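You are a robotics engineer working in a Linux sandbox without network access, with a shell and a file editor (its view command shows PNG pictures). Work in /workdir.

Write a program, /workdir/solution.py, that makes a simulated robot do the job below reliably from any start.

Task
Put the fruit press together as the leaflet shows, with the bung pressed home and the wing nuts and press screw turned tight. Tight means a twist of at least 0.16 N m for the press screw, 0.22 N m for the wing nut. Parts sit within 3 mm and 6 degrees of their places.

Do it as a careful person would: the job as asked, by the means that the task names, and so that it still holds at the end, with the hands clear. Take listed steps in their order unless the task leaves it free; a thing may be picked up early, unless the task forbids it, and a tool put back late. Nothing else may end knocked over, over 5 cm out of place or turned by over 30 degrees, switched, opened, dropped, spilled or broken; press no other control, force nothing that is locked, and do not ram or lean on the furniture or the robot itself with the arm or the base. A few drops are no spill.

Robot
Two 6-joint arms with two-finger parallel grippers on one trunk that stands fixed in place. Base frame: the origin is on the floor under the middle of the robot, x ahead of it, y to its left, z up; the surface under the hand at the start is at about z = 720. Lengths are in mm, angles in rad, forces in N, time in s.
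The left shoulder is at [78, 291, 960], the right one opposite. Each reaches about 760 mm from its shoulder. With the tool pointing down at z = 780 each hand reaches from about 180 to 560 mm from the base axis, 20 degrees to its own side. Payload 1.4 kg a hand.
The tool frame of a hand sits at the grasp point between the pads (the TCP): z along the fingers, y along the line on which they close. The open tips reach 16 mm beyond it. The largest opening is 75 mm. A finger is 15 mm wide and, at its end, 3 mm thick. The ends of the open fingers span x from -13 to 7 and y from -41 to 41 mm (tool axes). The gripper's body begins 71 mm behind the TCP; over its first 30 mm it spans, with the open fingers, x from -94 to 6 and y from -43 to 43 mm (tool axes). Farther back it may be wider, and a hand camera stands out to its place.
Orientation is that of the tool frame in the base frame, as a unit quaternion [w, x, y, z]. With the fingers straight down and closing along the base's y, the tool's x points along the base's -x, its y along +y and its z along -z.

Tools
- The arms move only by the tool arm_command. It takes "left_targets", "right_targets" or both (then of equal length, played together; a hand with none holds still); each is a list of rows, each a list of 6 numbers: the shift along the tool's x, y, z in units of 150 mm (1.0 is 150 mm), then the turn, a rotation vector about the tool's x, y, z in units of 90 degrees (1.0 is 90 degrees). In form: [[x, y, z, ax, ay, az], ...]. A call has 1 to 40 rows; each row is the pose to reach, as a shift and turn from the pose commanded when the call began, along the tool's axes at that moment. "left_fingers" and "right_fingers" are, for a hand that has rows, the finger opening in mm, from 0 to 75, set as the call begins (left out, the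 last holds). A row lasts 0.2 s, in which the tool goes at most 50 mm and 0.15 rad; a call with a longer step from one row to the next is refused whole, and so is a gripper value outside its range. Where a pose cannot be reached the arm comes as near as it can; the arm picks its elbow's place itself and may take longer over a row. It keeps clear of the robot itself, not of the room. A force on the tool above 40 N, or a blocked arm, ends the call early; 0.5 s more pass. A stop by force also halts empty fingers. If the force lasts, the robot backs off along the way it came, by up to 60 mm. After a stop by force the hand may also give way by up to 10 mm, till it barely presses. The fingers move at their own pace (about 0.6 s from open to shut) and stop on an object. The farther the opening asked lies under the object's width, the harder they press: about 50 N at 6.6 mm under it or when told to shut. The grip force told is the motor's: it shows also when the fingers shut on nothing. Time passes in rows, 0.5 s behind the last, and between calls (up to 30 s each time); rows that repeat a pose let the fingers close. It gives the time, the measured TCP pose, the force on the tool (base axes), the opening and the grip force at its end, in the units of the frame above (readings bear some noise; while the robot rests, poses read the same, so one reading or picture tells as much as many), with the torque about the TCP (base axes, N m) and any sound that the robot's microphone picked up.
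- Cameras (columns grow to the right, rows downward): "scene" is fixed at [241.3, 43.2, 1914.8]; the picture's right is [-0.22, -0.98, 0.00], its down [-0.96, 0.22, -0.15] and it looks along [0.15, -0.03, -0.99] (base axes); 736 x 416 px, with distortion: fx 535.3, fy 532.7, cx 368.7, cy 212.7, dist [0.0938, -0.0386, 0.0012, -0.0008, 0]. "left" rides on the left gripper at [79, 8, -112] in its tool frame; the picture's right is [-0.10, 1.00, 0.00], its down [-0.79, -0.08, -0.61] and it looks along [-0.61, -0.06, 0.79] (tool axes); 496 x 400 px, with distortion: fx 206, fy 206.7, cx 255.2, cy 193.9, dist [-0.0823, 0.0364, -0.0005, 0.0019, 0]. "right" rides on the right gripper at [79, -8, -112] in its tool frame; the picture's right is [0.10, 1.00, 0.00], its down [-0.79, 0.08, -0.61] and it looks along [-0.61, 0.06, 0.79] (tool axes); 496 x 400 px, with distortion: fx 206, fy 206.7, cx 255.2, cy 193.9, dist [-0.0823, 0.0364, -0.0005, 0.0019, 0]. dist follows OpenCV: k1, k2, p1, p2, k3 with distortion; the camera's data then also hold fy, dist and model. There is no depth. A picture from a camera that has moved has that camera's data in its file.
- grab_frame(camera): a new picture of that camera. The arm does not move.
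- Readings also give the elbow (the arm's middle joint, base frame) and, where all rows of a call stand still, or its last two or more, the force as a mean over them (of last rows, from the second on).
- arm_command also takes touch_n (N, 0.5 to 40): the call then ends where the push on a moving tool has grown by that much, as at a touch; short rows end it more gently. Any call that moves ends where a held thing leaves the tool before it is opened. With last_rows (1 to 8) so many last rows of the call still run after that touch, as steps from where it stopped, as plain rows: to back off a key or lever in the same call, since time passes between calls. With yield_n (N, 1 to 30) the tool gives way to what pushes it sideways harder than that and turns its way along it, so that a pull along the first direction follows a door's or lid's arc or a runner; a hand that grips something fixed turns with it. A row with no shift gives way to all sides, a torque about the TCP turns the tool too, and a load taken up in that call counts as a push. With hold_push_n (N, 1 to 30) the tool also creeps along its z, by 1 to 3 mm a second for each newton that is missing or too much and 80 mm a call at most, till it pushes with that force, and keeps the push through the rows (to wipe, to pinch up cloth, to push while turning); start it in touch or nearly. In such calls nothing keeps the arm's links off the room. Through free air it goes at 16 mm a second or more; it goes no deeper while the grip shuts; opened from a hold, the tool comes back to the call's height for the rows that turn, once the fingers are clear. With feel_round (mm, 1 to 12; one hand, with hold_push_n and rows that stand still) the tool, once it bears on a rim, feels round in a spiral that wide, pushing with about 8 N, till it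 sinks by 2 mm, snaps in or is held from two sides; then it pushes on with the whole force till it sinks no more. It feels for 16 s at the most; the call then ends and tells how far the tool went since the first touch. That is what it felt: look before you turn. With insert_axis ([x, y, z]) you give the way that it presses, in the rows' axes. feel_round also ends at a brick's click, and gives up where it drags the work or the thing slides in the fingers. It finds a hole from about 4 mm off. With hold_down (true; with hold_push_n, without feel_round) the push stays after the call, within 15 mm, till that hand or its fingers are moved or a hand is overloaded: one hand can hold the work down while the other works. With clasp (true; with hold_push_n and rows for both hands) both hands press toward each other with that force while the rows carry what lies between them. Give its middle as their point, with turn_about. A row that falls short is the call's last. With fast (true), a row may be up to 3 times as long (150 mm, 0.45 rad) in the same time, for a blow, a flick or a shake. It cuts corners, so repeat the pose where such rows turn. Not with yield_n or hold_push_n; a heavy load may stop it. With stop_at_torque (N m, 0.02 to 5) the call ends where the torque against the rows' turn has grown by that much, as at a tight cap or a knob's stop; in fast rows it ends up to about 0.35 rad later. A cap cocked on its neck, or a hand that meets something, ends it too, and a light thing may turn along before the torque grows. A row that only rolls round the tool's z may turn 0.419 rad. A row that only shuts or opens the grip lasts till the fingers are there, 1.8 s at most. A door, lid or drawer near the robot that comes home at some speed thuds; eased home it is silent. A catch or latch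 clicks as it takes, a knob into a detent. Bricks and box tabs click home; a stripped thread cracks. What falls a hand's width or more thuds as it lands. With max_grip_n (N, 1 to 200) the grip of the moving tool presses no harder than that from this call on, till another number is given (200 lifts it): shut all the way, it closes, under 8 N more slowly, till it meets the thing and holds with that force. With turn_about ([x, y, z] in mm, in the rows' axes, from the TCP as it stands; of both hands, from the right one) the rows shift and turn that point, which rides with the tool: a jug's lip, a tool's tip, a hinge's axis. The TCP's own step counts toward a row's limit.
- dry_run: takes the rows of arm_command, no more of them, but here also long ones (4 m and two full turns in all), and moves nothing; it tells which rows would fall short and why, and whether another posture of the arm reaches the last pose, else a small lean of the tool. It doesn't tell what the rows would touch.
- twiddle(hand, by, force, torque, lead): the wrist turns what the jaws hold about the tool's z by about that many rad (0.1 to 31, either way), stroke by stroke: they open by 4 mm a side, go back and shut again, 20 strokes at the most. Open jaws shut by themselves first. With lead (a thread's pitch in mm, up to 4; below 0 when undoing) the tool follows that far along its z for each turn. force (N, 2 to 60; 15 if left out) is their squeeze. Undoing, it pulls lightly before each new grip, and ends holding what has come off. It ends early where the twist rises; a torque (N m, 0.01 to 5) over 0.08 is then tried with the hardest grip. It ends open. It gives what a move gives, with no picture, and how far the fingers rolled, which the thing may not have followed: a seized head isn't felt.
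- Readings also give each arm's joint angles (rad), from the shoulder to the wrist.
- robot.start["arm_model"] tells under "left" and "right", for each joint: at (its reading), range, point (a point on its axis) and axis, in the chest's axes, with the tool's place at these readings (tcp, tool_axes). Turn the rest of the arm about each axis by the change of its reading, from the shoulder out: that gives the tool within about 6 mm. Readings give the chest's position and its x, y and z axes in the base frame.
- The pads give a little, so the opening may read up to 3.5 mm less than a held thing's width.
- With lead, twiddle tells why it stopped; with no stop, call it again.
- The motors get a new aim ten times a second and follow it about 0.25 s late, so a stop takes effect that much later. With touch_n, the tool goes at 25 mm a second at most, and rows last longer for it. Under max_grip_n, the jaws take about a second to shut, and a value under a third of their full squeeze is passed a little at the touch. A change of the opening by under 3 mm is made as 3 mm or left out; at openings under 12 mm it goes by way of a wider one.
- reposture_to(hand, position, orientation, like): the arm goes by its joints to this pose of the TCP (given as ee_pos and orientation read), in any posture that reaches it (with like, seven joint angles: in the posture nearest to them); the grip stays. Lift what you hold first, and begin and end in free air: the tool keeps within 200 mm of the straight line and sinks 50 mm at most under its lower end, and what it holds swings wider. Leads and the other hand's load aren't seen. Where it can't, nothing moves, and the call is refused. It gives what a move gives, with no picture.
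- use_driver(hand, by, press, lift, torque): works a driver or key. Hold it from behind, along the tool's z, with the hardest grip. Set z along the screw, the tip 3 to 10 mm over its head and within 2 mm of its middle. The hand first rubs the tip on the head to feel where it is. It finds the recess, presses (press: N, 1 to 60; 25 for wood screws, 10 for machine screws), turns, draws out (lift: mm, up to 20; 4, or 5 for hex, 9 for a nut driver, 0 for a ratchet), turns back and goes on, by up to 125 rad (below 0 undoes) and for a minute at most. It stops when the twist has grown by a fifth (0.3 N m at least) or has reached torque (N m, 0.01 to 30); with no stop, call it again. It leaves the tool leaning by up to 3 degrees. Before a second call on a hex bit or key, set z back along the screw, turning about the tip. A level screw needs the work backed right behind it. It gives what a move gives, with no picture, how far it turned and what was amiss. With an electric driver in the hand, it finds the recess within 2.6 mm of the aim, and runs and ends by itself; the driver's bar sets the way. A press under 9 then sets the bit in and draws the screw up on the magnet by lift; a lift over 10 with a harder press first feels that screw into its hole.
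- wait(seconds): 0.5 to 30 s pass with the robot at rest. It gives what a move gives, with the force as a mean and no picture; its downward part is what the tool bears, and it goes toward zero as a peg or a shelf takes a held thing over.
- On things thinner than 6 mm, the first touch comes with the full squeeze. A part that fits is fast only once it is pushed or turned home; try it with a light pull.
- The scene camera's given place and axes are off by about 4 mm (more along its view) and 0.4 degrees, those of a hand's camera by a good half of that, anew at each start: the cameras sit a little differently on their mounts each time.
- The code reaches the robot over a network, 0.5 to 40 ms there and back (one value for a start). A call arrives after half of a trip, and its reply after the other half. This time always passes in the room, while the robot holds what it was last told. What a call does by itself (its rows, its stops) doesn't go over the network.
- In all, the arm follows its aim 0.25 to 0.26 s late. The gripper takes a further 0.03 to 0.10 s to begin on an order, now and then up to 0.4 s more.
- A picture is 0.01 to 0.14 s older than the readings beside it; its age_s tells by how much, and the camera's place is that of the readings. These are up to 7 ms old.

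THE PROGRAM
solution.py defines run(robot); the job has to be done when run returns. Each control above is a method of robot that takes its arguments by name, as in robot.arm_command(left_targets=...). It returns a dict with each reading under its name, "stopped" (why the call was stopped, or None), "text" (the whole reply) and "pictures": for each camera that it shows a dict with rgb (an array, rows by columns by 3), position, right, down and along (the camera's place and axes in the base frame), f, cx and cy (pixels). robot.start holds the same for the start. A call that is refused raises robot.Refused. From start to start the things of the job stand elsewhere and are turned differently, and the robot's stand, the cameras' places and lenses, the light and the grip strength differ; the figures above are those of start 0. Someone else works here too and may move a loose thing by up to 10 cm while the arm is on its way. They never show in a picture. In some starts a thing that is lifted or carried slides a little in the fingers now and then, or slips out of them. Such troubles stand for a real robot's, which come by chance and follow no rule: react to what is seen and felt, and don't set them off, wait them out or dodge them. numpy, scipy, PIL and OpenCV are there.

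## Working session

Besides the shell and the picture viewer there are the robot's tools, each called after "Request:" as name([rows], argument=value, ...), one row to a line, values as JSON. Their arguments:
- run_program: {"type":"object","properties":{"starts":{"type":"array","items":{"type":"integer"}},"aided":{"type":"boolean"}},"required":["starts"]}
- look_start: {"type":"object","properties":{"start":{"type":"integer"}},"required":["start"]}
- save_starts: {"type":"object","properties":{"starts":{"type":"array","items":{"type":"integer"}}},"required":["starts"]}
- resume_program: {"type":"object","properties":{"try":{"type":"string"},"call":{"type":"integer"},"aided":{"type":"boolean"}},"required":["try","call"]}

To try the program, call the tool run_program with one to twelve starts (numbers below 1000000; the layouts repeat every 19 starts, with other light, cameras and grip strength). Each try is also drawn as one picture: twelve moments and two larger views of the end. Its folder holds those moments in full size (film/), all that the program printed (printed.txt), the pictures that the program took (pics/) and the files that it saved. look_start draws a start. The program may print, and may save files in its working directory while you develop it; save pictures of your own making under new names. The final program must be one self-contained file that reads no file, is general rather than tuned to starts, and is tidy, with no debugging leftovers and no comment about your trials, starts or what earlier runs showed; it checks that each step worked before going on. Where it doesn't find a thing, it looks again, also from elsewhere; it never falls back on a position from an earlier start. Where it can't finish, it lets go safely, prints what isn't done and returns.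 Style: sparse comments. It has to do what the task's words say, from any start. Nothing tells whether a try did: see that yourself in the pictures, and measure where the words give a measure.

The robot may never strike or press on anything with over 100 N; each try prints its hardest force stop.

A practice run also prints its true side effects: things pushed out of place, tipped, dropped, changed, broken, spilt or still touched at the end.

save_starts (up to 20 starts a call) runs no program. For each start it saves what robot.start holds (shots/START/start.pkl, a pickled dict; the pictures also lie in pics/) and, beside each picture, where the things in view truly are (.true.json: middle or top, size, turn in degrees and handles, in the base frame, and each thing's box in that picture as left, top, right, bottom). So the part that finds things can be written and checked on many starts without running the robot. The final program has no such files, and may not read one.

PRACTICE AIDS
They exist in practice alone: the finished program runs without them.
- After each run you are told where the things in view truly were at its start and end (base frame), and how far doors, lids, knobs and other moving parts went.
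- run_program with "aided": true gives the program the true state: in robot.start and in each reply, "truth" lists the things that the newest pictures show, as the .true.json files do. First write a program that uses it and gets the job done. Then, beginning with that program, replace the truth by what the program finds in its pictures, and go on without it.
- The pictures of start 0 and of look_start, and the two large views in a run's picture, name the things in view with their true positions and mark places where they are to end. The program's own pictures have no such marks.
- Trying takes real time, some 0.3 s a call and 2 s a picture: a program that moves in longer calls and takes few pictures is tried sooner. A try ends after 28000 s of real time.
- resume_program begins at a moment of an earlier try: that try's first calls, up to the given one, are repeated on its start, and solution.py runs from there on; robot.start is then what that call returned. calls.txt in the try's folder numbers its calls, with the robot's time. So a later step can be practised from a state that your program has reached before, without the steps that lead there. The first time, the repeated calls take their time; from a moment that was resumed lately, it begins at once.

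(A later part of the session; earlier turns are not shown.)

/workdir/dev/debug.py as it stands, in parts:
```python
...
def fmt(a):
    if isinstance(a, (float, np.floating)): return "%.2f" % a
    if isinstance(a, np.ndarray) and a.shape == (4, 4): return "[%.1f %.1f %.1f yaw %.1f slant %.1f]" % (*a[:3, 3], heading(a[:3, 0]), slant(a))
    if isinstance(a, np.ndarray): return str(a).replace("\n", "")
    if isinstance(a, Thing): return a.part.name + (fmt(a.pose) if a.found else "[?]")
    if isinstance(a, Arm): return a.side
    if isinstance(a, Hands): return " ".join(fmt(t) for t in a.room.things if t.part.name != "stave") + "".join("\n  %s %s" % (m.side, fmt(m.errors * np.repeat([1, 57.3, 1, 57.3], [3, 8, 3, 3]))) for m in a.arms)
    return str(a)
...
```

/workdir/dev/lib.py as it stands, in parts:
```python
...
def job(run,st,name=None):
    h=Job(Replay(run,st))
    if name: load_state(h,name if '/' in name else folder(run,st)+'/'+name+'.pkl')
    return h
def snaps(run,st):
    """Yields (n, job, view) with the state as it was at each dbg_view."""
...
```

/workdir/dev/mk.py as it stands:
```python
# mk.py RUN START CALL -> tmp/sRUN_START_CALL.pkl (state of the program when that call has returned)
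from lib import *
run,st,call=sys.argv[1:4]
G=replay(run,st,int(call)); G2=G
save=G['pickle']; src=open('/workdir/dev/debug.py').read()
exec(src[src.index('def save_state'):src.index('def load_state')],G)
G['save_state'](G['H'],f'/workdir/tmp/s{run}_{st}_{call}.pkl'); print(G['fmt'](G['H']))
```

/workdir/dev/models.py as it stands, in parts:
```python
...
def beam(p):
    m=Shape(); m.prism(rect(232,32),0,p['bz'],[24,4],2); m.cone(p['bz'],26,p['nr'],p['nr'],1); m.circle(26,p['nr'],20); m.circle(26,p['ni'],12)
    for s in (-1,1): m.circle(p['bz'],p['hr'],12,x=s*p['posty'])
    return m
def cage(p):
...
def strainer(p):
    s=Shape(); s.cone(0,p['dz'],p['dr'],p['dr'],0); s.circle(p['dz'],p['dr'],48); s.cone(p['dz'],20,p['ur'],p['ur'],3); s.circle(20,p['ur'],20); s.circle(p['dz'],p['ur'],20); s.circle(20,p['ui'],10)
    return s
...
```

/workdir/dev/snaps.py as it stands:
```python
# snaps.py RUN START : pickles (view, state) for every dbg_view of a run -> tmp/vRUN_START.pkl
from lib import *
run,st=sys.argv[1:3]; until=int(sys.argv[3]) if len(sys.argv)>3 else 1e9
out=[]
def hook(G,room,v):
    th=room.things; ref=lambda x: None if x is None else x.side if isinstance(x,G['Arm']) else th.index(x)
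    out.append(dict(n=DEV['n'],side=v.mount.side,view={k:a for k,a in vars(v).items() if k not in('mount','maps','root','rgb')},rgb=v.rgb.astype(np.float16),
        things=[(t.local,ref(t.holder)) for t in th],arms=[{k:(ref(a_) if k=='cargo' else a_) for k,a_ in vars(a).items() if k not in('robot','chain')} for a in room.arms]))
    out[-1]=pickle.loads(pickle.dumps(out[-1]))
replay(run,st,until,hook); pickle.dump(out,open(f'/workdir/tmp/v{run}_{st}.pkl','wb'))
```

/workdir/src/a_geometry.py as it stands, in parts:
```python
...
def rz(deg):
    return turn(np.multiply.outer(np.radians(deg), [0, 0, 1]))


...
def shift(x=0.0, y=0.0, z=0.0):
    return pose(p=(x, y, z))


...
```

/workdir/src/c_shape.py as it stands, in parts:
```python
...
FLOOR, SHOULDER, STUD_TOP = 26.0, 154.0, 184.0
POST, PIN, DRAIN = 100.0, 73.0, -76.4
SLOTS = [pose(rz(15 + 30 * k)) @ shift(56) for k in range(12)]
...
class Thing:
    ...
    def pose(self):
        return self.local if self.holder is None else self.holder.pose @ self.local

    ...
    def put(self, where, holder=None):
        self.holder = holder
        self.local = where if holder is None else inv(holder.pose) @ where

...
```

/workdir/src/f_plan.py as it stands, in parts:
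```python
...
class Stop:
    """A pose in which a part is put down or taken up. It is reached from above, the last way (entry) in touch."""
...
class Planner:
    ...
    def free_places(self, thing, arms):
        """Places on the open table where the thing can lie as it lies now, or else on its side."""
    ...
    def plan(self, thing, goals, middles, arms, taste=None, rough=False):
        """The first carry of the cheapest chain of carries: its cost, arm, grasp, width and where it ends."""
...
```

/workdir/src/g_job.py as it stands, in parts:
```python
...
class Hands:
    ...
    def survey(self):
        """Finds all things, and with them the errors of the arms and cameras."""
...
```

Request:
run_program(starts=[7,8,9,10,11,13])

```text
start 7: the program ran to its end; ended at 196 s after 114 calls; force stops 0; side effects: none; picture: runs/023_start7/film.png
truly, at the start (base frame, mm): strainer disc middle [360.0, 425.0, 730.0], turned 169.0 degrees; basket cage middle [525.0, 307.0, 756.0], turned 66.0 degrees; stave middle [496.0, -132.0, 773.0], turned 0.0 degrees; stave middle [496.0, -174.0, 773.0], turned 0.0 degrees; stave middle [496.0, -216.0, 773.0], turned 0.0 degrees; stave middle [496.0, -258.0, 773.0], turned 0.0 degrees; stave middle [540.0, -132.0, 773.0], turned 0.0 degrees; stave middle [540.0, -174.0, 773.0], turned 0.0 degrees; stave middle [540.0, -216.0, 773.0], turned 0.0 degrees; stave middle [540.0, -258.0, 773.0], turned 0.0 degrees; stave middle [584.0, -132.0, 773.0], turned 0.0 degrees; stave middle [584.0, -174.0, 773.0], turned 0.0 degrees; stave middle [584.0, -216.0, 773.0], turned 0.0 degrees; stave middle [584.0, -258.0, 773.0], turned 0.0 degrees; press ram middle [329.0, 251.0, 764.0], turned -89.0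 degrees; cross beam middle [373.0, 54.0, 733.0], turned -68.0 degrees
truly, at the end (base frame, mm): strainer disc middle [495.0, 61.0, 756.0], turned 169.0 degrees; basket cage middle [494.0, 60.0, 782.0], turned 90.0 degrees; stave middle [496.0, -132.0, 773.0], turned 0.0 degrees; stave middle [496.0, -174.0, 773.0], turned 0.0 degrees; stave middle [496.0, -216.0, 773.0], turned 0.0 degrees; stave middle [496.0, -258.0, 773.0], turned 0.0 degrees; stave middle [540.0, -132.0, 773.0], turned 0.0 degrees; stave middle [540.0, -174.0, 773.0], turned 0.0 degrees; stave middle [540.0, -216.0, 773.0], turned 0.0 degrees; stave middle [540.0, -258.0, 773.0], turned 0.0 degrees; stave middle [584.0, -132.0, 773.0], turned 0.0 degrees; stave middle [584.0, -174.0, 773.0], turned 0.0 degrees; stave middle [584.0, -216.0, 773.0], turned 0.0 degrees; stave middle [584.0, -258.0, 773.0], turned 0.0 degrees; press ram middle [493.0, 61.0, 810.0], turned -92.0 degrees; cross beam middle [495.0, 59.0, 887.0], turned -90.0 degrees

start 8: the program ran to its end; ended at 193 s after 120 calls; force stops 0; side effects: none; picture: runs/023_start8/film.png
truly, at the start (base frame, mm): strainer disc middle [352.0, 483.0, 730.0], turned 44.0 degrees; basket cage middle [506.0, 410.0, 756.0], turned -90.0 degrees; stave middle [496.0, -82.0, 773.0], turned 0.0 degrees; stave middle [496.0, -124.0, 773.0], turned 0.0 degrees; stave middle [496.0, -166.0, 773.0], turned 0.0 degrees; stave middle [496.0, -208.0, 773.0], turned 0.0 degrees; stave middle [540.0, -82.0, 773.0], turned 0.0 degrees; stave middle [540.0, -124.0, 773.0], turned 0.0 degrees; stave middle [540.0, -166.0, 773.0], turned 0.0 degrees; stave middle [540.0, -208.0, 773.0], turned 0.0 degrees; stave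 middle [584.0, -82.0, 773.0], turned 0.0 degrees; stave middle [584.0, -124.0, 773.0], turned 0.0 degrees; stave middle [584.0, -166.0, 773.0], turned 0.0 degrees; stave middle [584.0, -208.0, 773.0], turned 0.0 degrees; press ram middle [350.0, 304.0, 764.0], turned 17.0 degrees; cross beam middle [337.0, 115.0, 733.0], turned -87.0 degrees
truly, at the end (base frame, mm): strainer disc middle [494.0, 110.0, 756.0], turned 43.0 degrees; basket cage middle [494.0, 110.0, 782.0], turned -90.0 degrees; stave middle [496.0, -82.0, 773.0], turned 0.0 degrees; stave middle [496.0, -124.0, 773.0], turned 0.0 degrees; stave middle [496.0, -166.0, 773.0], turned 0.0 degrees; stave middle [496.0, -208.0, 773.0], turned 0.0 degrees; stave middle [540.0, -82.0, 773.0], turned 0.0 degrees; stave middle [540.0, -124.0, 773.0], turned 0.0 degrees; stave middle [540.0, -166.0, 773.0], turned 0.0 degrees; stave middle [540.0, -208.0, 773.0], turned 0.0 degrees; stave middle [584.0, -82.0, 773.0], turned 0.0 degrees; stave middle [584.0, -124.0, 773.0], turned 0.0 degrees; stave middle [584.0, -166.0, 773.0], turned 0.0 degrees; stave middle [584.0, -208.0, 773.0], turned 0.0 degrees; press ram middle [494.0, 111.0, 810.0], turned 18.0 degrees; cross beam middle [495.0, 109.0, 887.0], turned 90.0 degrees

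start 9: the program ran to its end; ended at 218 s after 131 calls; force stops 0; side effects: none; picture: runs/023_start9/film.png
truly, at the start (base frame, mm): strainer disc middle [357.0, 316.0, 730.0], turned -2.0 degrees; basket cage middle [542.0, 191.0, 756.0], turned -117.0 degrees; stave middle [496.0, -232.0, 773.0], turned 0.0 degrees; stave middle [496.0, -274.0, 773.0], turned 0.0 degrees; stave middle [496.0, -316.0, 773.0], turned 0.0 degrees; stave middle [496.0, -358.0, 773.0], turned 0.0 degrees; stave middle [540.0, -232.0, 773.0], turned 0.0 degrees; stave middle [540.0, -274.0, 773.0], turned 0.0 degrees; stave middle [540.0, -316.0, 773.0], turned 0.0 degrees; stave middle [540.0, -358.0, 773.0], turned 0.0 degrees; stave middle [584.0, -232.0, 773.0], turned 0.0 degrees; stave middle [584.0, -274.0, 773.0], turned 0.0 degrees; stave middle [584.0, -316.0, 773.0], turned 0.0 degrees; stave middle [584.0, -358.0, 773.0], turned 0.0 degrees; press ram middle [355.0, 144.0, 764.0], turned 142.0 degrees; cross beam middle [354.0, -90.0, 733.0], turned -82.0 degrees
truly, at the end (base frame, mm): strainer disc middle [495.0, -41.0, 756.0], turned 2.0 degrees; basket cage middle [495.0, -40.0, 782.0], turned -90.0 degrees; stave middle [496.0, -232.0, 773.0], turned 0.0 degrees; stave middle [496.0, -274.0, 773.0], turned 0.0 degrees; stave middle [496.0, -316.0, 773.0], turned 0.0 degrees; stave middle [540.0, -232.0, 773.0], turned 0.0 degrees; stave middle [540.0, -274.0, 773.0], turned 0.0 degrees; stave middle [584.0, -232.0, 773.0], turned 0.0 degrees; press ram middle [496.0, -41.0, 810.0], turned 144.0 degrees; cross beam middle [496.0, -40.0, 887.0], turned -90.0 degrees; wing nut middle [363.0, -274.0, 728.0], turned 15.0 degrees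; press screw middle [390.0, -370.0, 775.0], turned -90.0 degrees; leaflet middle [803.0, 111.0, 853.0], turned -81.0 degrees

start 10: the program ran to its end; ended at 316 s after 177 calls; force stops 0; side effects: none; picture: runs/023_start10/film.png
truly, at the start (base frame, mm): strainer disc middle [389.0, 358.0, 730.0], turned 7.0 degrees; basket cage middle [565.0, 361.0, 756.0], turned 100.0 degrees; stave middle [496.0, -132.0, 773.0], turned 0.0 degrees; stave middle [496.0, -174.0, 773.0], turned 0.0 degrees; stave middle [496.0, -216.0, 773.0], turned 0.0 degrees; stave middle [496.0, -258.0, 773.0], turned 0.0 degrees; stave middle [540.0, -132.0, 773.0], turned 0.0 degrees; stave middle [540.0, -174.0, 773.0], turned 0.0 degrees; stave middle [540.0, -216.0, 773.0], turned 0.0 degrees; stave middle [540.0, -258.0, 773.0], turned 0.0 degrees; stave middle [584.0, -132.0, 773.0], turned 0.0 degrees; stave middle [584.0, -174.0, 773.0], turned 0.0 degrees; stave middle [584.0, -216.0, 773.0], turned 0.0 degrees; stave middle [584.0, -258.0, 773.0], turned 0.0 degrees; press ram middle [420.0, 169.0, 764.0], turned -62.0 degrees; cross beam middle [302.0, 154.0, 733.0], turned 81.0 degrees
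truly, at the end (base frame, mm): strainer disc middle [495.0, 61.0, 756.0], turned -2.0 degrees; basket cage middle [495.0, 61.0, 782.0], turned 90.0 degrees; stave middle [496.0, -132.0, 773.0], turned 0.0 degrees; stave middle [496.0, -174.0, 773.0], turned 0.0 degrees; stave middle [496.0, -216.0, 773.0], turned 0.0 degrees; stave middle [496.0, -258.0, 773.0], turned 0.0 degrees; stave middle [540.0, -132.0, 773.0], turned 0.0 degrees; stave middle [540.0, -174.0, 773.0], turned 0.0 degrees; stave middle [540.0, -216.0, 773.0], turned 0.0 degrees; stave middle [540.0, -258.0, 773.0], turned 0.0 degrees; stave middle [584.0, -132.0, 773.0], turned 0.0 degrees; stave middle [584.0, -174.0, 773.0], turned 0.0 degrees; stave middle [584.0, -216.0, 773.0], turned 0.0 degrees; stave middle [584.0, -258.0, 773.0], turned 0.0 degrees; press ram middle [496.0, 59.0, 810.0], turned -64.0 degrees; cross beam middle [495.0, 61.0, 887.0], turned 90.0 degrees

start 11: the program ran to its end; ended at 188 s after 120 calls; force stops 0; side effects: none; picture: runs/023_start11/film.png
truly, at the start (base frame, mm): strainer disc middle [433.0, 457.0, 730.0], turned 40.0 degrees; basket cage middle [546.0, 291.0, 756.0], turned 176.0 degrees; stave middle [496.0, -82.0, 773.0], turned 0.0 degrees; stave middle [496.0, -124.0, 773.0], turned 0.0 degrees; stave middle [496.0, -166.0, 773.0], turned 0.0 degrees; stave middle [496.0, -208.0, 773.0], turned 0.0 degrees; stave middle [540.0, -82.0, 773.0], turned 0.0 degrees; stave middle [540.0, -124.0, 773.0], turned 0.0 degrees; stave middle [540.0, -166.0, 773.0], turned 0.0 degrees; stave middle [540.0, -208.0, 773.0], turned 0.0 degrees; stave middle [584.0, -82.0, 773.0], turned 0.0 degrees; stave middle [584.0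, -124.0, 773.0], turned 0.0 degrees; stave middle [584.0, -166.0, 773.0], turned 0.0 degrees; stave middle [584.0, -208.0, 773.0], turned 0.0 degrees; press ram middle [376.0, 287.0, 764.0], turned -79.0 degrees; cross beam middle [310.0, 69.0, 733.0], turned -82.0 degrees
truly, at the end (base frame, mm): strainer disc middle [495.0, 111.0, 756.0], turned 44.0 degrees; basket cage middle [494.0, 110.0, 782.0], turned 90.0 degrees; stave middle [496.0, -82.0, 773.0], turned 0.0 degrees; stave middle [496.0, -124.0, 773.0], turned 0.0 degrees; stave middle [496.0, -166.0, 773.0], turned 0.0 degrees; stave middle [496.0, -208.0, 773.0], turned 0.0 degrees; stave middle [540.0, -82.0, 773.0], turned 0.0 degrees; stave middle [540.0, -124.0, 773.0], turned 0.0 degrees; stave middle [540.0, -166.0, 773.0], turned 0.0 degrees; stave middle [540.0, -208.0, 773.0], turned 0.0 degrees; stave middle [584.0, -82.0, 773.0], turned 0.0 degrees; stave middle [584.0, -124.0, 773.0], turned 0.0 degrees; stave middle [584.0, -166.0, 773.0], turned 0.0 degrees; stave middle [584.0, -208.0, 773.0], turned 0.0 degrees; press ram middle [495.0, 111.0, 810.0], turned -82.0 degrees; cross beam middle [494.0, 109.0, 887.0], turned -90.0 degrees

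start 13: the program ran to its end; ended at 230 s after 140 calls; force stops 0; side effects: none; picture: runs/023_start13/film.png
truly, at the start (base frame, mm): strainer disc middle [314.0, 374.0, 730.0], turned 41.0 degrees; basket cage middle [517.0, 433.0, 756.0], turned 154.0 degrees; stave middle [496.0, -82.0, 773.0], turned 0.0 degrees; stave middle [496.0, -124.0, 773.0], turned 0.0 degrees; stave middle [496.0, -166.0, 773.0], turned 0.0 degrees; stave middle [496.0, -208.0, 773.0], turned 0.0 degrees; stave middle [540.0, -82.0, 773.0], turned 0.0 degrees; stave middle [540.0, -124.0, 773.0], turned 0.0 degrees; stave middle [540.0, -166.0, 773.0], turned 0.0 degrees; stave middle [540.0, -208.0, 773.0], turned 0.0 degrees; stave middle [584.0, -82.0, 773.0], turned 0.0 degrees; stave middle [584.0, -124.0, 773.0], turned 0.0 degrees; stave middle [584.0, -166.0, 773.0], turned 0.0 degrees; stave middle [584.0, -208.0, 773.0], turned 0.0 degrees; press ram middle [570.0, 225.0, 764.0], turned 26.0 degrees; cross beam middle [395.0, 77.0, 733.0], turned 94.0 degrees
truly, at the end (base frame, mm): strainer disc middle [495.0, 111.0, 756.0], turned 29.0 degrees; basket cage middle [495.0, 110.0, 782.0], turned 90.0 degrees; stave middle [496.0, -82.0, 773.0], turned 0.0 degrees; stave middle [496.0, -124.0, 773.0], turned 0.0 degrees; stave middle [496.0, -166.0, 773.0], turned 0.0 degrees; stave middle [496.0, -208.0, 773.0], turned 0.0 degrees; stave middle [540.0, -82.0, 773.0], turned 0.0 degrees; stave middle [540.0, -124.0, 773.0], turned 0.0 degrees; stave middle [540.0, -166.0, 773.0], turned 0.0 degrees; stave middle [540.0, -208.0, 773.0], turned 0.0 degrees; stave middle [584.0, -82.0, 773.0], turned 0.0 degrees; stave middle [584.0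, -124.0, 773.0], turned 0.0 degrees; stave middle [584.0, -166.0, 773.0], turned 0.0 degrees; stave middle [584.0, -208.0, 773.0], turned 0.0 degrees; press ram middle [495.0, 110.0, 810.0], turned 144.0 degrees; cross beam middle [495.0, 111.0, 887.0], turned 90.0 degrees
```

```bash
cd /workdir; for s in 7 8 9 10 11 13; do echo "== $s"; W=150 ./L 23 $s | grep -E 'FAILED|FIND|STOP|SOUND|absent|aside' | cut -d' ' -f1,3-; echo wiggles $(./L 23 $s | grep -c wiggle); done
```

```text
== 7
wiggles 1
== 8
wiggles 0
== 9
103/28   absent cross beam[347.0 -80.5 720.1 yaw 97.4 slant 0.0]
103/28 FAILED the cross beam is not where it was
105/29 FIND cross beam[?]
106/30 FIND? cross beam[303.8 -26.2 719.7 yaw 99.6 slant 0.0]
108/31 FIND cross beam[304.3 -25.9 719.6 yaw 99.7 slant 0.0]
wiggles 1
== 10
79/24   aside [-8.   13.86  0.  ]
127/31 FAILED the cross beam doesn't go in
146/33 FAILED the cross beam doesn't go in
wiggles 18
== 11
wiggles 0
== 13
86/23   aside [4.   6.93 0.  ]
116/29 FIND? cross beam[364.5 74.0 720.1 yaw 93.4 slant 0.0]
118/30 FIND cross beam[366.0 73.3 720.3 yaw 93.6 slant 0.0]
wiggles 0
```

Request:
run_program(starts=[14,15,16,17,18])

```text
start 14: the program ran to its end; ended at 186 s after 115 calls; force stops 0; side effects: none; picture: runs/024_start14/film.png
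truly, at the start (base frame, mm): strainer disc middle [366.0, 333.0, 730.0], turned -3.0 degrees; basket cage middle [528.0, 259.0, 756.0], turned -114.0 degrees; stave middle [496.0, -182.0, 773.0], turned 0.0 degrees; stave middle [496.0, -224.0, 773.0], turned 0.0 degrees; stave middle [496.0, -266.0, 773.0], turned 0.0 degrees; stave middle [496.0, -308.0, 773.0], turned 0.0 degrees; stave middle [540.0, -182.0, 773.0], turned 0.0 degrees; stave middle [540.0, -224.0, 773.0], turned 0.0 degrees; stave middle [540.0, -266.0, 773.0], turned 0.0 degrees; stave middle [540.0, -308.0, 773.0], turned 0.0 degrees; stave middle [584.0, -182.0, 773.0], turned 0.0 degrees; stave middle [584.0, -224.0, 773.0], turned 0.0 degrees; stave middle [584.0, -266.0, 773.0], turned 0.0 degrees; stave middle [584.0, -308.0, 773.0], turned 0.0 degrees; press ram middle [334.0, 142.0, 764.0], turned -78.0 degrees; cross beam middle [375.0, -59.0, 733.0], turned -78.0 degrees
truly, at the end (base frame, mm): strainer disc middle [495.0, 11.0, 756.0], turned -1.0 degrees; basket cage middle [495.0, 10.0, 782.0], turned -90.0 degrees; stave middle [496.0, -182.0, 773.0], turned 0.0 degrees; stave middle [496.0, -224.0, 773.0], turned 0.0 degrees; stave middle [496.0, -266.0, 773.0], turned 0.0 degrees; stave middle [496.0, -308.0, 773.0], turned 0.0 degrees; stave middle [540.0, -182.0, 773.0], turned 0.0 degrees; stave middle [540.0, -224.0, 773.0], turned 0.0 degrees; stave middle [584.0, -182.0, 773.0], turned 0.0 degrees; stave middle [584.0, -224.0, 773.0], turned 0.0 degrees; stave middle [584.0, -266.0, 773.0], turned 0.0 degrees; stave middle [584.0, -308.0, 773.0], turned 0.0 degrees; press ram middle [494.0, 10.0, 810.0], turned -77.0 degrees; cross beam middle [495.0, 11.0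, 887.0], turned -90.0 degrees; wing nut middle [384.0, -228.0, 728.0], turned -162.0 degrees; wing nut middle [454.0, -312.0, 728.0], turned 49.0 degrees

start 15: the program ran to its end; ended at 229 s after 145 calls; force stops 0; side effects: none; picture: runs/024_start15/film.png
truly, at the start (base frame, mm): strainer disc middle [362.0, 477.0, 730.0], turned -93.0 degrees; basket cage middle [527.0, 370.0, 756.0], turned -107.0 degrees; stave middle [496.0, -82.0, 773.0], turned 0.0 degrees; stave middle [496.0, -124.0, 773.0], turned 0.0 degrees; stave middle [496.0, -166.0, 773.0], turned 0.0 degrees; stave middle [496.0, -208.0, 773.0], turned 0.0 degrees; stave middle [540.0, -82.0, 773.0], turned 0.0 degrees; stave middle [540.0, -124.0, 773.0], turned 0.0 degrees; stave middle [540.0, -166.0, 773.0], turned 0.0 degrees; stave middle [540.0, -208.0, 773.0], turned 0.0 degrees; stave middle [584.0, -82.0, 773.0], turned 0.0 degrees; stave middle [584.0, -124.0, 773.0], turned 0.0 degrees; stave middle [584.0, -166.0, 773.0], turned 0.0 degrees; stave middle [584.0, -208.0, 773.0], turned 0.0 degrees; press ram middle [339.0, 316.0, 764.0], turned -107.0 degrees; cross beam middle [349.0, 46.0, 733.0], turned -83.0 degrees
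truly, at the end (base frame, mm): strainer disc middle [495.0, 110.0, 756.0], turned -89.0 degrees; basket cage middle [495.0, 111.0, 782.0], turned 90.0 degrees; stave middle [496.0, -82.0, 773.0], turned 0.0 degrees; stave middle [496.0, -124.0, 773.0], turned 0.0 degrees; stave middle [496.0, -166.0, 773.0], turned 0.0 degrees; stave middle [496.0, -208.0, 773.0], turned 0.0 degrees; stave middle [540.0, -82.0, 773.0], turned 0.0 degrees; stave middle [540.0, -124.0, 773.0], turned 0.0 degrees; stave middle [540.0, -166.0, 773.0], turned 0.0 degrees; stave middle [540.0, -208.0, 773.0], turned 0.0 degrees; stave middle [584.0, -82.0, 773.0], turned 0.0 degrees; stave middle [584.0, -124.0, 773.0], turned 0.0 degrees; stave middle [584.0, -166.0, 773.0], turned 0.0 degrees; stave middle [584.0, -208.0, 773.0], turned 0.0 degrees; press ram middle [496.0, 111.0, 810.0], turned -105.0 degrees; cross beam middle [495.0, 109.0, 887.0], turned -90.0 degrees

start 16: the program ran to its end; ended at 234 s after 151 calls; force stops 0; side effects: none; picture: runs/024_start16/film.png
truly, at the start (base frame, mm): strainer disc middle [304.0, 403.0, 730.0], turned 155.0 degrees; basket cage middle [502.0, 292.0, 756.0], turned -28.0 degrees; stave middle [496.0, -182.0, 773.0], turned 0.0 degrees; stave middle [496.0, -224.0, 773.0], turned 0.0 degrees; stave middle [496.0, -266.0, 773.0], turned 0.0 degrees; stave middle [496.0, -308.0, 773.0], turned 0.0 degrees; stave middle [540.0, -182.0, 773.0], turned 0.0 degrees; stave middle [540.0, -224.0, 773.0], turned 0.0 degrees; stave middle [540.0, -266.0, 773.0], turned 0.0 degrees; stave middle [540.0, -308.0, 773.0], turned 0.0 degrees; stave middle [584.0, -182.0, 773.0], turned 0.0 degrees; stave middle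 [584.0, -224.0, 773.0], turned 0.0 degrees; stave middle [584.0, -266.0, 773.0], turned 0.0 degrees; stave middle [584.0, -308.0, 773.0], turned 0.0 degrees; press ram middle [315.0, 173.0, 764.0], turned 160.0 degrees; cross beam middle [318.0, -34.0, 733.0], turned 78.0 degrees
truly, at the end (base frame, mm): strainer disc middle [495.0, 10.0, 756.0], turned 153.0 degrees; basket cage middle [496.0, 10.0, 782.0], turned -90.0 degrees; stave middle [496.0, -182.0, 773.0], turned 0.0 degrees; stave middle [496.0, -224.0, 773.0], turned 0.0 degrees; stave middle [496.0, -266.0, 773.0], turned 0.0 degrees; stave middle [496.0, -308.0, 773.0], turned 0.0 degrees; stave middle [540.0, -182.0, 773.0], turned 0.0 degrees; stave middle [540.0, -224.0, 773.0], turned 0.0 degrees; stave middle [540.0, -266.0, 773.0], turned 0.0 degrees; stave middle [540.0, -308.0, 773.0], turned 0.0 degrees; stave middle [584.0, -182.0, 773.0], turned 0.0 degrees; stave middle [584.0, -224.0, 773.0], turned 0.0 degrees; stave middle [584.0, -266.0, 773.0], turned 0.0 degrees; stave middle [584.0, -308.0, 773.0], turned 0.0 degrees; press ram middle [493.0, 11.0, 810.0], turned 164.0 degrees; cross beam middle [495.0, 9.0, 887.0], turned 90.0 degrees

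start 17: the program ran to its end; ended at 365 s after 199 calls; force stops 0; side effects: none; picture: runs/024_start17/film.png
truly, at the start (base frame, mm): strainer disc middle [385.0, 473.0, 730.0], turned -127.0 degrees; basket cage middle [528.0, 244.0, 756.0], turned 131.0 degrees; stave middle [496.0, -132.0, 773.0], turned 0.0 degrees; stave middle [496.0, -174.0, 773.0], turned 0.0 degrees; stave middle [496.0, -216.0, 773.0], turned 0.0 degrees; stave middle [496.0, -258.0, 773.0], turned 0.0 degrees; stave middle [540.0, -132.0, 773.0], turned 0.0 degrees; stave middle [540.0, -174.0, 773.0], turned 0.0 degrees; stave middle [540.0, -216.0, 773.0], turned 0.0 degrees; stave middle [540.0, -258.0, 773.0], turned 0.0 degrees; stave middle [584.0, -132.0, 773.0], turned 0.0 degrees; stave middle [584.0, -174.0, 773.0], turned 0.0 degrees; stave middle [584.0, -216.0, 773.0], turned 0.0 degrees; stave middle [584.0, -258.0, 773.0], turned 0.0 degrees; press ram middle [347.0, 200.0, 764.0], turned -1.0 degrees; cross beam middle [367.0, 12.0, 733.0], turned -85.0 degrees
truly, at the end (base frame, mm): strainer disc middle [494.0, 60.0, 756.0], turned 112.0 degrees; basket cage middle [495.0, 60.0, 782.0], turned 90.0 degrees; stave middle [496.0, -132.0, 773.0], turned 0.0 degrees; stave middle [496.0, -174.0, 773.0], turned 0.0 degrees; stave middle [496.0, -216.0, 773.0], turned 0.0 degrees; stave middle [496.0, -258.0, 773.0], turned 0.0 degrees; stave middle [540.0, -132.0, 773.0], turned 0.0 degrees; stave middle [540.0, -174.0, 773.0], turned 0.0 degrees; stave middle [540.0, -216.0, 773.0], turned 0.0 degrees; stave middle [540.0, -258.0, 773.0], turned 0.0 degrees; stave middle [584.0, -132.0, 773.0], turned 0.0 degrees; stave middle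 [584.0, -174.0, 773.0], turned 0.0 degrees; stave middle [584.0, -216.0, 773.0], turned 0.0 degrees; stave middle [584.0, -258.0, 773.0], turned 0.0 degrees; press ram middle [494.0, 61.0, 810.0], turned -8.0 degrees; cross beam middle [495.0, 61.0, 887.0], turned -90.0 degrees

start 18: the program ran to its end; ended at 274 s after 151 calls; force stops 0; side effects: none; picture: runs/024_start18/film.png
truly, at the start (base frame, mm): strainer disc middle [319.0, 338.0, 730.0], turned -144.0 degrees; basket cage middle [515.0, 285.0, 756.0], turned -147.0 degrees; stave middle [496.0, -232.0, 773.0], turned 0.0 degrees; stave middle [496.0, -274.0, 773.0], turned 0.0 degrees; stave middle [496.0, -316.0, 773.0], turned 0.0 degrees; stave middle [496.0, -358.0, 773.0], turned 0.0 degrees; stave middle [540.0, -232.0, 773.0], turned 0.0 degrees; stave middle [540.0, -274.0, 773.0], turned 0.0 degrees; stave middle [540.0, -316.0, 773.0], turned 0.0 degrees; stave middle [540.0, -358.0, 773.0], turned 0.0 degrees; stave middle [584.0, -232.0, 773.0], turned 0.0 degrees; stave middle [584.0, -274.0, 773.0], turned 0.0 degrees; stave middle [584.0, -316.0, 773.0], turned 0.0 degrees; stave middle [584.0, -358.0, 773.0], turned 0.0 degrees; press ram middle [341.0, 142.0, 764.0], turned -6.0 degrees; cross beam middle [367.0, -157.0, 733.0], turned 87.0 degrees
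truly, at the end (base frame, mm): strainer disc middle [495.0, -40.0, 756.0], turned -148.0 degrees; basket cage middle [495.0, -40.0, 782.0], turned 90.0 degrees; stave middle [496.0, -232.0, 773.0], turned 0.0 degrees; stave middle [496.0, -274.0, 773.0], turned 0.0 degrees; stave middle [496.0, -316.0, 773.0], turned 0.0 degrees; stave middle [496.0, -358.0, 773.0], turned 0.0 degrees; stave middle [540.0, -232.0, 773.0], turned 0.0 degrees; stave middle [540.0, -274.0, 773.0], turned 0.0 degrees; stave middle [540.0, -316.0, 773.0], turned 0.0 degrees; stave middle [540.0, -358.0, 773.0], turned 0.0 degrees; stave middle [584.0, -232.0, 773.0], turned 0.0 degrees; stave middle [584.0, -274.0, 773.0], turned 0.0 degrees; stave middle [584.0, -316.0, 773.0], turned 0.0 degrees; stave middle [584.0, -358.0, 773.0], turned 0.0 degrees; press ram middle [498.0, -40.0, 810.0], turned -11.0 degrees; cross beam middle [367.0, -157.0, 733.0], turned 87.0 degrees
fit_ram the press ram was not found
```

```bash
cd /workdir
for s in 15 16 17; do echo "== $s"; W=150 ./L 24 $s | grep -E 'FAILED|FIND|STOP|SOUND|absent|aside' | cut -d' ' -f1,3-; echo wiggles $(./L 24 $s | grep -c wiggle); done; W=170 ./L 24 18 'SAVE fit_cage' | grep -v '  try' | cut -d' ' -f1,3- | head -40;  W=170 ./L 23 10 'SAVE fit_ram' | grep -vE '  try|spot' | cut -d' ' -f1,3- | head -32
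```

```text
== 15
58/19 STOPPED stopped in row 6 (left hand): the held thing left the tool; the commanded pose is now the measured one []
58/19 SOUND [('heard', 'thud')]
59/19 FAILED the arm was stopped
60/20 FIND? basket cage[568.3 357.8 720.1 yaw 53.9 slant 0.0]
62/21 FIND basket cage[570.2 356.2 720.5 yaw 113.7 slant 0.0]
64/22 FAILED the basket cage lies otherwise
92/29   absent press ram[342.5 311.6 719.7 yaw 2.7 slant 0.0]
92/29 FAILED the press ram is not where it was
94/30 FIND? press ram[435.5 288.2 719.8 yaw 0.2 slant 0.0]
96/31 FIND press ram[438.7 286.8 719.9 yaw 0.1 slant 0.0]
wiggles 0
== 16
58/19 STOPPED stopped in row 8 (left hand): the held thing left the tool; the commanded pose is now the measured one []
59/19 FAILED the arm was stopped
60/20 FIND? basket cage[490.1 295.6 719.9 yaw 149.6 slant 0.0]
62/21 FIND basket cage[490.8 294.5 720.7 yaw -120.5 slant 0.0]
64/22 FAILED the basket cage lies otherwise
99/30 STOPPED stopped in row 7 (left hand): the held thing left the tool; the commanded pose is now the measured one []
100/30 FAILED the arm was stopped
101/31 FIND? press ram[325.2 176.1 720.0 yaw 1.3 slant 0.0]
103/32 FIND press ram[326.0 174.0 719.9 yaw 1.9 slant 0.0]
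wiggles 0
== 17
26/12 FIND bung[?]
27/13 FIND bung[?]
28/14 FIND? bung[249.6 189.3 729.0 yaw -179.3 slant 90.0]
30/15 FIND bung[?]
33/16 FIND bung[?]
35/17 FIND bung[?]
38/18 FIND bung[?]
40/19 FIND bung[?]
43/20 FIND bung[?]
46/21 FIND bung[?]
48/22 FIND bung[?]
51/23 FIND bung[?]
51/23 FAILED the bung was not found
53/24 FIND bung[?]
54/25 FIND bung[?]
55/26 FIND? bung[249.6 189.3 729.0 yaw -179.3 slant 90.0]
58/27 FIND bung[?]
61/28 FIND bung[?]
63/29 FIND bung[?]
66/30 FIND bung[?]
68/31 FIND bung[?]
71/32 FIND bung[?]
74/33 FIND bung[?]
76/34 FIND bung[?]
79/35 FIND bung[?]
79/35 FAILED the bung was not found
81/36 FIND bung[?]
82/37 FIND bung[?]
83/38 FIND? bung[249.6 189.3 729.0 yaw -179.4 slant 90.0]
86/39 FIND bung[?]
89/40 FIND bung[?]
91/41 FIND bung[?]
94/42 FIND bung[?]
96/43 FIND bung[?]
99/44 FIND bung[?]
101/45 FIND bung[?]
104/46 FIND? bung[594.9 69.6 729.0 yaw 89.3 slant 90.0]
104/46 FIND bung[594.9 69.6 729.0 yaw 89.3 slant 90.0]
wiggles 0
70/21 SAVE fit_cage
70/21 plan press ram 2.00 carries 1 left tilts (hd -56 tilt 35) (hd -60 tilt 35) width 29.60 to [490.1 -38.5 765.7 yaw -0.3 slant 0.0]
72/22   camera [-0.83  0.41  0.94] [-0.02 -0.1   0.03] 295.76 295.28 press ram[336.2 145.9 720.0 yaw 4.5 slant 0.0]
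72/22   spot press ram[336.2 145.9 720.0 yaw 4.5 slant 0.0] 0.83 48 0.77
74/23   camera [-1.23  1.12  0.91] [ 0.02 -0.11  0.03] 245.27 242.93 press ram[336.5 145.9 720.1 yaw 4.5 slant 0.0]
74/23   spot press ram[336.5 145.9 720.1 yaw 4.5 slant 0.0] 0.77 89 0.88
76/23   at grasp [-0.67  0.03  0.  ]
77/23   gap 28.80 29.60
80/24   camera [-0.83  0.28 -2.57] [0.14 0.14 0.03] 65.85 99.36 {}
80/24   in hand [ 0.01  0.61 -0.88  0.17 -0.43 -0.15] 0.67 0.70 86
82/25   camera [-0.86 -0.55 -2.83] [0.2  0.12 0.09] 100.13 100.13 {}
82/25   in hand [-0.3   0.04  0.15  0.12 -0.37 -0.08] 0.62 0.63 85
82/25   off [1.82 0.29 3.07]
86/25   settled [ 1.4  -0.97  2.81]
87/25   lower 69.19 [ -1.7    1.77 -67.94] [ 0.8  0.  -0.7]
88/25   lower 45.94 [ -1.75   0.88 -43.72] [-0.6  0.5  0.4]
89/25   lower 21.72 [ -1.52   0.51 -20.01] [-0.2  0.7  0.6]
90/25   lower -1.99 [-3.47  1.9   0.06] [0.  0.7 1.6]
94/26   camera [-0.76 -0.77 -3.18] [0.19 0.08 0.11] 140.07 130.10 {}
94/26 PLACED press ram[490.2 -38.1 766.4 yaw -0.3 slant 0.4] [ 0.1   0.48  0.69 -0.37 -0.05 -0.  ] 0.29 62
94/26 PLACED press ram[490.1 -38.2 805.2 yaw -0.3 slant 1.3] [-0.08  0.33 39.51  1.17  0.49  0.  ] 0.23 82
94/26 FAILED the press ram is not in its place
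95/27 FIND press ram[?]
96/28 FIND? press ram[564.0 53.5 719.9 yaw 0.0 slant 0.0]
98/29 FIND press ram[?]
99/30 FIND press ram[?]
102/31 FIND press ram[?]
102/31 FAILED the press ram was not found
103/32 FIND? press ram[490.1 -38.5 765.7 yaw -0.3 slant 0.0]
105/33   camera [-3.93  0.56 -1.77] [-0.14  0.51  0.02] 102.02 178.73 {}
105/33 FIND press ram[?]
106/34 FIND press ram[?]
107/35 FIND press ram[?]
109/36 FIND press ram[?]
111/37 FIND press ram[?]
111/37 FAILED the press ram was not found
112/38 FIND? press ram[490.1 -38.5 765.7 yaw -0.3 slant 0.0]
114/39   camera [-3.63  0.49 -1.3 ] [-0.1   0.5   0.08] 120.85 168.18 {}
114/39 FIND press ram[?]
115/40 FIND press ram[?]
97/27 SAVE fit_ram
97/27 plan cross beam 2.85 carries 1 left tilts (hd -99 tilt 50) (hd -92 tilt 50) width 32 to [493.3 59.0 873.8 yaw 88.0 slant 0.0]
99/28   camera [-0.61  0.66  0.09] [0.04 0.02 0.03] 126.21 126.15 cross beam[304.9 152.5 720.6 yaw 81.3 slant 0.0]
101/29   camera [-1.22  1.77  0.27] [0.1  0.17 0.05] 130.21 129.11 cross beam[305.1 153.4 720.5 yaw 81.3 slant 0.0]
105/29   at grasp [ 0.86 -0.07 -0.26]
106/29   gap 31.70 32
108/29   weigh cross beam 3.05 short [ 0.11 -0.01 -0.73 -0.08 -0.16 -0.05] sag [-0.11  0.    0.07  0.    0.01 -0.1 ]
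109/30   camera [-4.81  1.52 -1.54] [ 0.1   0.22 -0.1 ] 14.97 15.30 {}
109/30   in hand [8.73 0.22 6.11 0.45 6.2  0.05] 0.30 0.43 67
110/30   weigh cross beam 3.40 short [-0.05 -0.4   0.37 -0.81 -0.32  0.21] sag [-0.07 -0.   -0.16 -0.02 -0.04 -0.1 ]
112/31   camera [-4.02  1.08 -1.49] [ 0.08  0.19 -0.08] 0.00 0.00 {}
112/31   in hand [ 0.08  0.09 -0.05  0.26  0.   -0.25] 0.43 0.43 67
112/31   off [-0.21 -0.45 -2.09]
116/31   settled [ 0.32  0.02 -0.68]
117/31   lower 24.68 [ -1.49   0.31 -34.74] [ 3.  -0.1  0.4]
118/31   wiggle [ -1.15  -2.93 -32.23] [ 4.1 -1.3  0.2]
119/31   wiggle [ -2.35  -2.97 -29.56] [ 2.3 -0.9  0.2]
120/31   lower 7.56 [ -2.05  -0.47 -16.77] [0.1 1.3 2.3]
121/31   wiggle [ -1.86  -1.32 -15.23] [ 1.2 -1.4  0.8]
122/31   wiggle [ -1.04  -1.92 -11.78] [ 1.1 -2.7 -2. ]
123/31   lower -2 [ 0.32  1.25 -7.89] [0.  0.7 2.2]
124/31   wiggle [ 0.5   1.14 -8.45] [ 2.  -2.2 -1.3]
125/31   wiggle [ 0.61  1.14 -8.51] [ 3.4 -1.4  0.9]
126/31   wiggle [ 0.63  0.67 -7.83] [ 1.3 -1.3 -1.1]
127/31   wiggle [ 0.62  0.41 -7.31] [ 0.5 -1.7 -1.3]
127/31 FAILED the cross beam doesn't go in
127/31 plan cross beam 2.00 carries 1 left tilts (hd -91 tilt 57) (hd -92 tilt 56) width 33.70 to [493.3 59.0 873.8 yaw 88.0 slant 0.0]
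128/31   weigh cross beam 1.24 short [-0.22 -6.02 -0.02 10.3  -5.6   0.79] sag [-0.04 -0.06  0.1  -0.49 -0.09 -0.09]
129/32   camera [-0.19 -0.05 -0.01] [-0.  0. -0.] 0.62 0.62 {}
129/32   in hand [-0.13  0.09 -0.13  0.22 -0.15 -0.44] 0.07 0.06 66
130/32   weigh cross beam 8.28 short [-1.25 -3.48 -1.51  3.22 -4.08 -0.19] sag [-0.1  -0.31  0.09 -0.19 -0.34  0.16]
132/33   camera [-0.01  0.69 -0.34] [0.01 0.01 0.01] 0.08 0.08 {}
```

```bash
cd /workdir; cat >> dev/lib.py <<'E'
RUNS={s:r for r,ss in ((22,(0,1,3,4,5,6)),(23,(7,8,9,10,11,13)),(24,(14,15,16,17,18)),(21,(2,12))) for s in ss}
def assemble(h):
    b=h.base; h.strainer.put(b.pose@shift(z=FLOOR),b); h.cage.put(b.pose@pose(rz(90),(0,0,FLOOR)),b)
    for s,slot in zip(h.staves,SLOTS): s.put(h.cage.pose@slot,h.cage)
    h.ram.put(b.pose@shift(z=FLOOR+20),b); h.beam.put(b.pose@pose(rz(90),(0,0,SHOULDER)),b); h.bung.put(b.pose@shift(DRAIN,0,FLOOR-7.2),b)
E
cat > dev/p5.py <<'E'
from lib import *
for st in map(int,sys.argv[1:]):
    h=job(RUNS[st],st,'survey' if st!=17 else 'strainer'); P=h.planner; b=h.base
    if st==17: pass
    print('==',st,'base',fmt(b.pose[:2,3]),fmt(h.bung),*map(fmt,h.nuts))
    def tr(t,goals):
        if not t.found: return
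        t0=time.time()
        if not P.plan(t,goals,P.free_places(t,h.arms),h.arms): print('  NO proper plan',t.part.name); P.plan(t,P.free_places(t,h.arms),(),h.arms,rough=True) or print('  NO ROUGH')
    tr(h.bung,[Stop(pose(rz(y),(DRAIN,0,FLOOR-4)),b,4) for y in range(0,360,15)])
    assemble(h)
    for n in h.nuts: tr(n,[Stop(pose(rz(y),(0,s*POST,STUD_TOP-2)),b,2) for y in range(0,360,15) for s in (-1,1)])
    P.plan(h.screw,[Stop(pose(rz(y),(0,0,SHOULDER+24)),b,2) for y in range(0,360,15)],(),h.arms)
E
cd dev; (python3 p5.py 0 1 2 3 4 5 6 7 8 9 > ../tmp/p5a.txt 2>&1 & python3 p5.py 10 11 12 13 14 15 16 17 18 > ../tmp/p5b.txt 2>&1; wait); cat ../tmp/p5a.txt ../tmp/p5b.txt | sed -E 's/^[0-9]+\/[0-9]+ [0-9]+ plan//; s/ slant [0-9.]+//g; s/ 72[0-9]\.[0-9] yaw//g; s/wing nut/nut/g; s/carries //; s/tilts //; s/width [0-9.]+ to//; s/\.[0-9]([] ])/\1/g' | cut -c1-150
```

```text
== 0 base [492.12 104.01] bung[440 -137 114] nut[401 -9 91] nut[473 -33 69]
 bung 7.57 2 right (hd 114 tilt -0) (hd 150 tilt -0)  [343 -117 150]
  NO proper plan nut
 nut 3.71 1 left (hd -74 tilt 5) (hd 15 tilt 5)  [390 379 180]
  NO proper plan nut
  NO ROUGH
 press screw 2.00 1 left (hd -90 tilt 60) (hd -90 tilt 60)  [492 104 897 yaw 89]
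== 1 base [497.63 -39.87] bung[612 -139 -163] nut[296 -225 151] nut[337 -346 20]
 bung 8.94 2 right (hd 17 tilt 20) (hd -30 tilt 20)  [343 -17 150]
 nut 2.86 1 right (hd 61 tilt -0) (hd 0 tilt 90)  [497 60 902 yaw 90]
  NO proper plan nut
 nut 4.71 1 right (hd 20 tilt 50) (hd -30 tilt 50)  [335 -100 -30]
 press screw 2.00 1 right (hd -90 tilt 30) (hd 30 tilt 30)  [497 -39 898 yaw -150]
== 2 base [487.38  59.55] bung[302 -312 -66] nut[418 -88 112] nut[440 -374 -119]
 bung 4.44 1 right (hd -67 tilt -30) (hd -15 tilt 60)  [411 59 742 yaw -15]
  NO proper plan nut
 nut 3.89 1 right (hd 142 tilt -5) (hd 60 tilt -5)  [324 -80 30]
 nut 3.55 1 right (hd -29 tilt 20) (hd -75 tilt -70)  [487 -40 902 yaw -165]
 press screw 2.00 1 left (hd -90 tilt 60) (hd -90 tilt 60)  [487 59 898 yaw 90]
== 3 base [495  112.65] bung[578 -292 75] nut[408 203 20] nut[406 -108 -36]
 bung 8.93 2 right (hd -104 tilt -5) (hd 30 tilt -5)  [403 -322 -150]
  NO proper plan nut
 nut 5.08 1 left (hd 95 tilt -10) (hd -75 tilt -10)  [395 380 -150]
 nut 3.61 1 right (hd 53 tilt 15) (hd -75 tilt -75)  [495 12 902 yaw -164]
 press screw 2.00 1 right (hd 90 tilt 50) (hd 30 tilt 50)  [495 112 898 yaw 30]
== 4 base [497  14] bung[582 -72 10] nut[403 -436 110] nut[342 -368 2]
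  NO proper plan bung
  NO ROUGH
 nut 3.18 1 right (hd 21 tilt -0) (hd 0 tilt 90)  [496 114 902 yaw 90]
 nut 3.00 1 right (hd -88 tilt -0) (hd 0 tilt 90)  [496 114 902 yaw 90]
 press screw 2.00 1 left (hd -90 tilt 70) (hd -90 tilt 70)  [497 14 898 yaw 90]
== 5 base [492.64  10.21] bung[319 -123 -152] nut[649 -34 -86] nut[536 -107 176]
 bung 5.01 1 left (hd -153 tilt -25) (hd 0 tilt 65)  [416 10 742 yaw 0]
  NO proper plan nut
  NO ROUGH
  NO proper plan nut
  NO ROUGH
 press screw 2.00 1 left (hd -90 tilt 75) (hd -75 tilt 75)  [492 10 898 yaw 105]
== 6 base [493.25  11.05] bung[391 -381 -61] nut[343 -158 -90] nut[409 -169 4]
 bung 8.27 2 right (hd -62 tilt -0) (hd 90 tilt -0)  [350 -245 90]
 nut 3.31 1 right (hd -0 tilt 20) (hd -90 tilt -70)  [493 -88 902 yaw -179]
 nut 3.53 1 right (hd 94 tilt 15) (hd -90 tilt -75)  [493 -88 902 yaw -179]
 press screw 2.01 1 left (hd -90 tilt 70) (hd -90 tilt 70)  [493 11 898 yaw 90]
== 7 base [491.04  64.19] bung[473 -329 128] nut[325 -143 -129] nut[288 63 -96]
 bung 7.71 2 right (hd -52 tilt -0) (hd -30 tilt -0)  [343 -57 150]
 nut 2.93 1 right (hd 141 tilt -0) (hd 0 tilt 90)  [490 164 902 yaw 90]
 nut 3.20 1 right (hd 174 tilt -0) (hd 0 tilt 90)  [490 164 902 yaw 90]
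 press screw 2.00 1 left (hd -90 tilt 65) (hd -90 tilt 65)  [491 64 898 yaw 90]
== 8 base [487.82 109.57] bung[402 50 -62] nut[519 -17 -34] nut[319 -102 -83]
  NO proper plan bung
 bung 4.05 1 left (hd -138 tilt -0) (hd -15 tilt -0)  [442 276 60]
  NO proper plan nut
  NO ROUGH
 nut 3.35 1 right (hd 7 tilt 20) (hd -75 tilt -70)  [487 9 902 yaw -165]
 press screw 2.00 1 left (hd -90 tilt 60) (hd -90 tilt 60)  [487 109 898 yaw 90]
== 9 base [493.88 -36.15] bung[446 -386 91] nut[551 -167 -53] nut[359 -261 15]
  NO proper plan bung
  NO ROUGH
  NO proper plan nut
  NO ROUGH
 nut 4.38 1 right (hd 105 tilt 5) (hd -90 tilt -85)  [494 -136 902 yaw -179]
 press screw 2.00 1 right (hd -90 tilt 35) (hd 0 tilt 35)  [493 -36 898 yaw -179]
== 10 base [493.27  59.01] bung[416 -64 137] nut[311 -145 98] nut[413 -387 -110]
 bung 4.47 1 right (hd 138 tilt -30) (hd -2 tilt 60)  [416 61 741 yaw -2]
 nut 2.94 1 right (hd 8 tilt -0) (hd -2 tilt 90)  [496 159 901 yaw 88]
 nut 3.82 1 right (hd -21 tilt 15) (hd -77 tilt -75)  [489 -40 901 yaw -167]
 press screw 2.00 1 left (hd -90 tilt 65) (hd -92 tilt 65)  [493 59 897 yaw 88]
== 11 base [500.24 106.55] bung[304 -163 -70] nut[382 95 94] nut[373 -65 83]
 bung 8.06 2 right (hd 109 tilt 20) (hd 90 tilt 20)  [390 -314 -90]
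  NO proper plan nut
 nut 5.57 1 right (hd 169 tilt -10) (hd -105 tilt -10)  [390 -340 180]
 nut 3.15 1 right (hd -6 tilt 5) (hd -0 tilt 95)  [500 206 902 yaw 89]
 press screw 2.00 1 left (hd -90 tilt 55) (hd -75 tilt 55)  [500 106 898 yaw 104]
== 12 base [493.22  14.55] bung[736 -230 -135] nut[363 -408 -176] nut[726 -105 -102]
  NO proper plan bung
  NO ROUGH
 nut 4.05 1 right (hd -87 tilt 10) (hd -90 tilt -80)  [493 -85 902 yaw -180]
  NO proper plan nut
  NO ROUGH
 press screw 2.00 1 left (hd -90 tilt 75) (hd -90 tilt 75)  [493 14 898 yaw 90]
== 13 base [500.03 107.92] bung[675 -168 -164] nut[384 -299 68] nut[470 -192 -64]
  NO proper plan bung
  NO ROUGH
 nut 3.09 1 right (hd -21 tilt -5) (hd 75 tilt 85)  [499 7 902 yaw 164]
  NO proper plan nut
 nut 5.42 1 right (hd 10 tilt 30) (hd -45 tilt 30)  [339 -95 -120]
 press screw 2.00 1 right (hd 89 tilt 50) (hd 15 tilt 50)  [500 107 898 yaw 14]
== 14 base [489.68  13.44] bung[297 -231 64] nut[382 -235 -161] nut[441 -302 48]
  NO proper plan bung
  NO ROUGH
 nut 3.01 1 right (hd 108 tilt -0) (hd 75 tilt 90)  [490 -86 902 yaw 165]
  NO proper plan nut
  NO ROUGH
 press screw 2.00 1 left (hd -90 tilt 75) (hd -75 tilt 75)  [489 13 898 yaw 105]
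== 15 base [495.11 100.14] bung[400 4 -2] nut[385 -146 137] nut[343 -335 -71]
 bung 9.94 2 right (hd -3 tilt 30) (hd -90 tilt 30)  [450 -314 -90]
 nut 3.06 1 right (hd 47 tilt -0) (hd -0 tilt 90)  [495 200 901 yaw 89]
 nut 3.32 1 right (hd 19 tilt 30) (hd -75 tilt -60)  [494 0 901 yaw -165]
 press screw 2.00 1 left (hd -90 tilt 65) (hd -90 tilt 65)  [495 100 897 yaw 89]
== 16 base [492.32  11.44] bung[461 -397 170] nut[410 -104 39] nut[423 -161 -20]
 bung 7.67 2 right (hd -9 tilt -0) (hd 60 tilt -0)  [337 -216 -120]
 nut 7.11 2 right (hd 130 tilt -0) (hd 120 tilt -0)  [324 -80 30]
 nut 4.75 1 right (hd 70 tilt 10) (hd -90 tilt -80)  [492 -88 901 yaw 179]
 press screw 2.09 1 left (hd -90 tilt 70) (hd -90 tilt 70)  [492 11 897 yaw 89]
== 17 base [496.05  63.84] bung[594 69 89] nut[492 -346 -55] nut[391 -158 151]
  NO proper plan bung
  NO ROUGH
 nut 3.57 1 right (hd 34 tilt 20) (hd -75 tilt -70)  [496 -36 902 yaw -164]
 nut 3.05 1 right (hd 61 tilt 5) (hd 0 tilt 95)  [495 163 902 yaw 90]
 press screw 2.00 1 left (hd -90 tilt 60) (hd -90 tilt 60)  [496 63 898 yaw 90]
== 18 base [490.14 -38.53] bung[573 -87 -67] nut[306 -418 20] nut[446 78 -29]
  NO proper plan bung
  NO ROUGH
 nut 2.96 1 right (hd -69 tilt -0) (hd -0 tilt 90)  [490 61 901 yaw 89]
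  NO proper plan nut
  NO ROUGH
 press screw 2.00 1 right (hd -91 tilt 35) (hd -15 tilt 35)  [490 -38 897 yaw 164]
```

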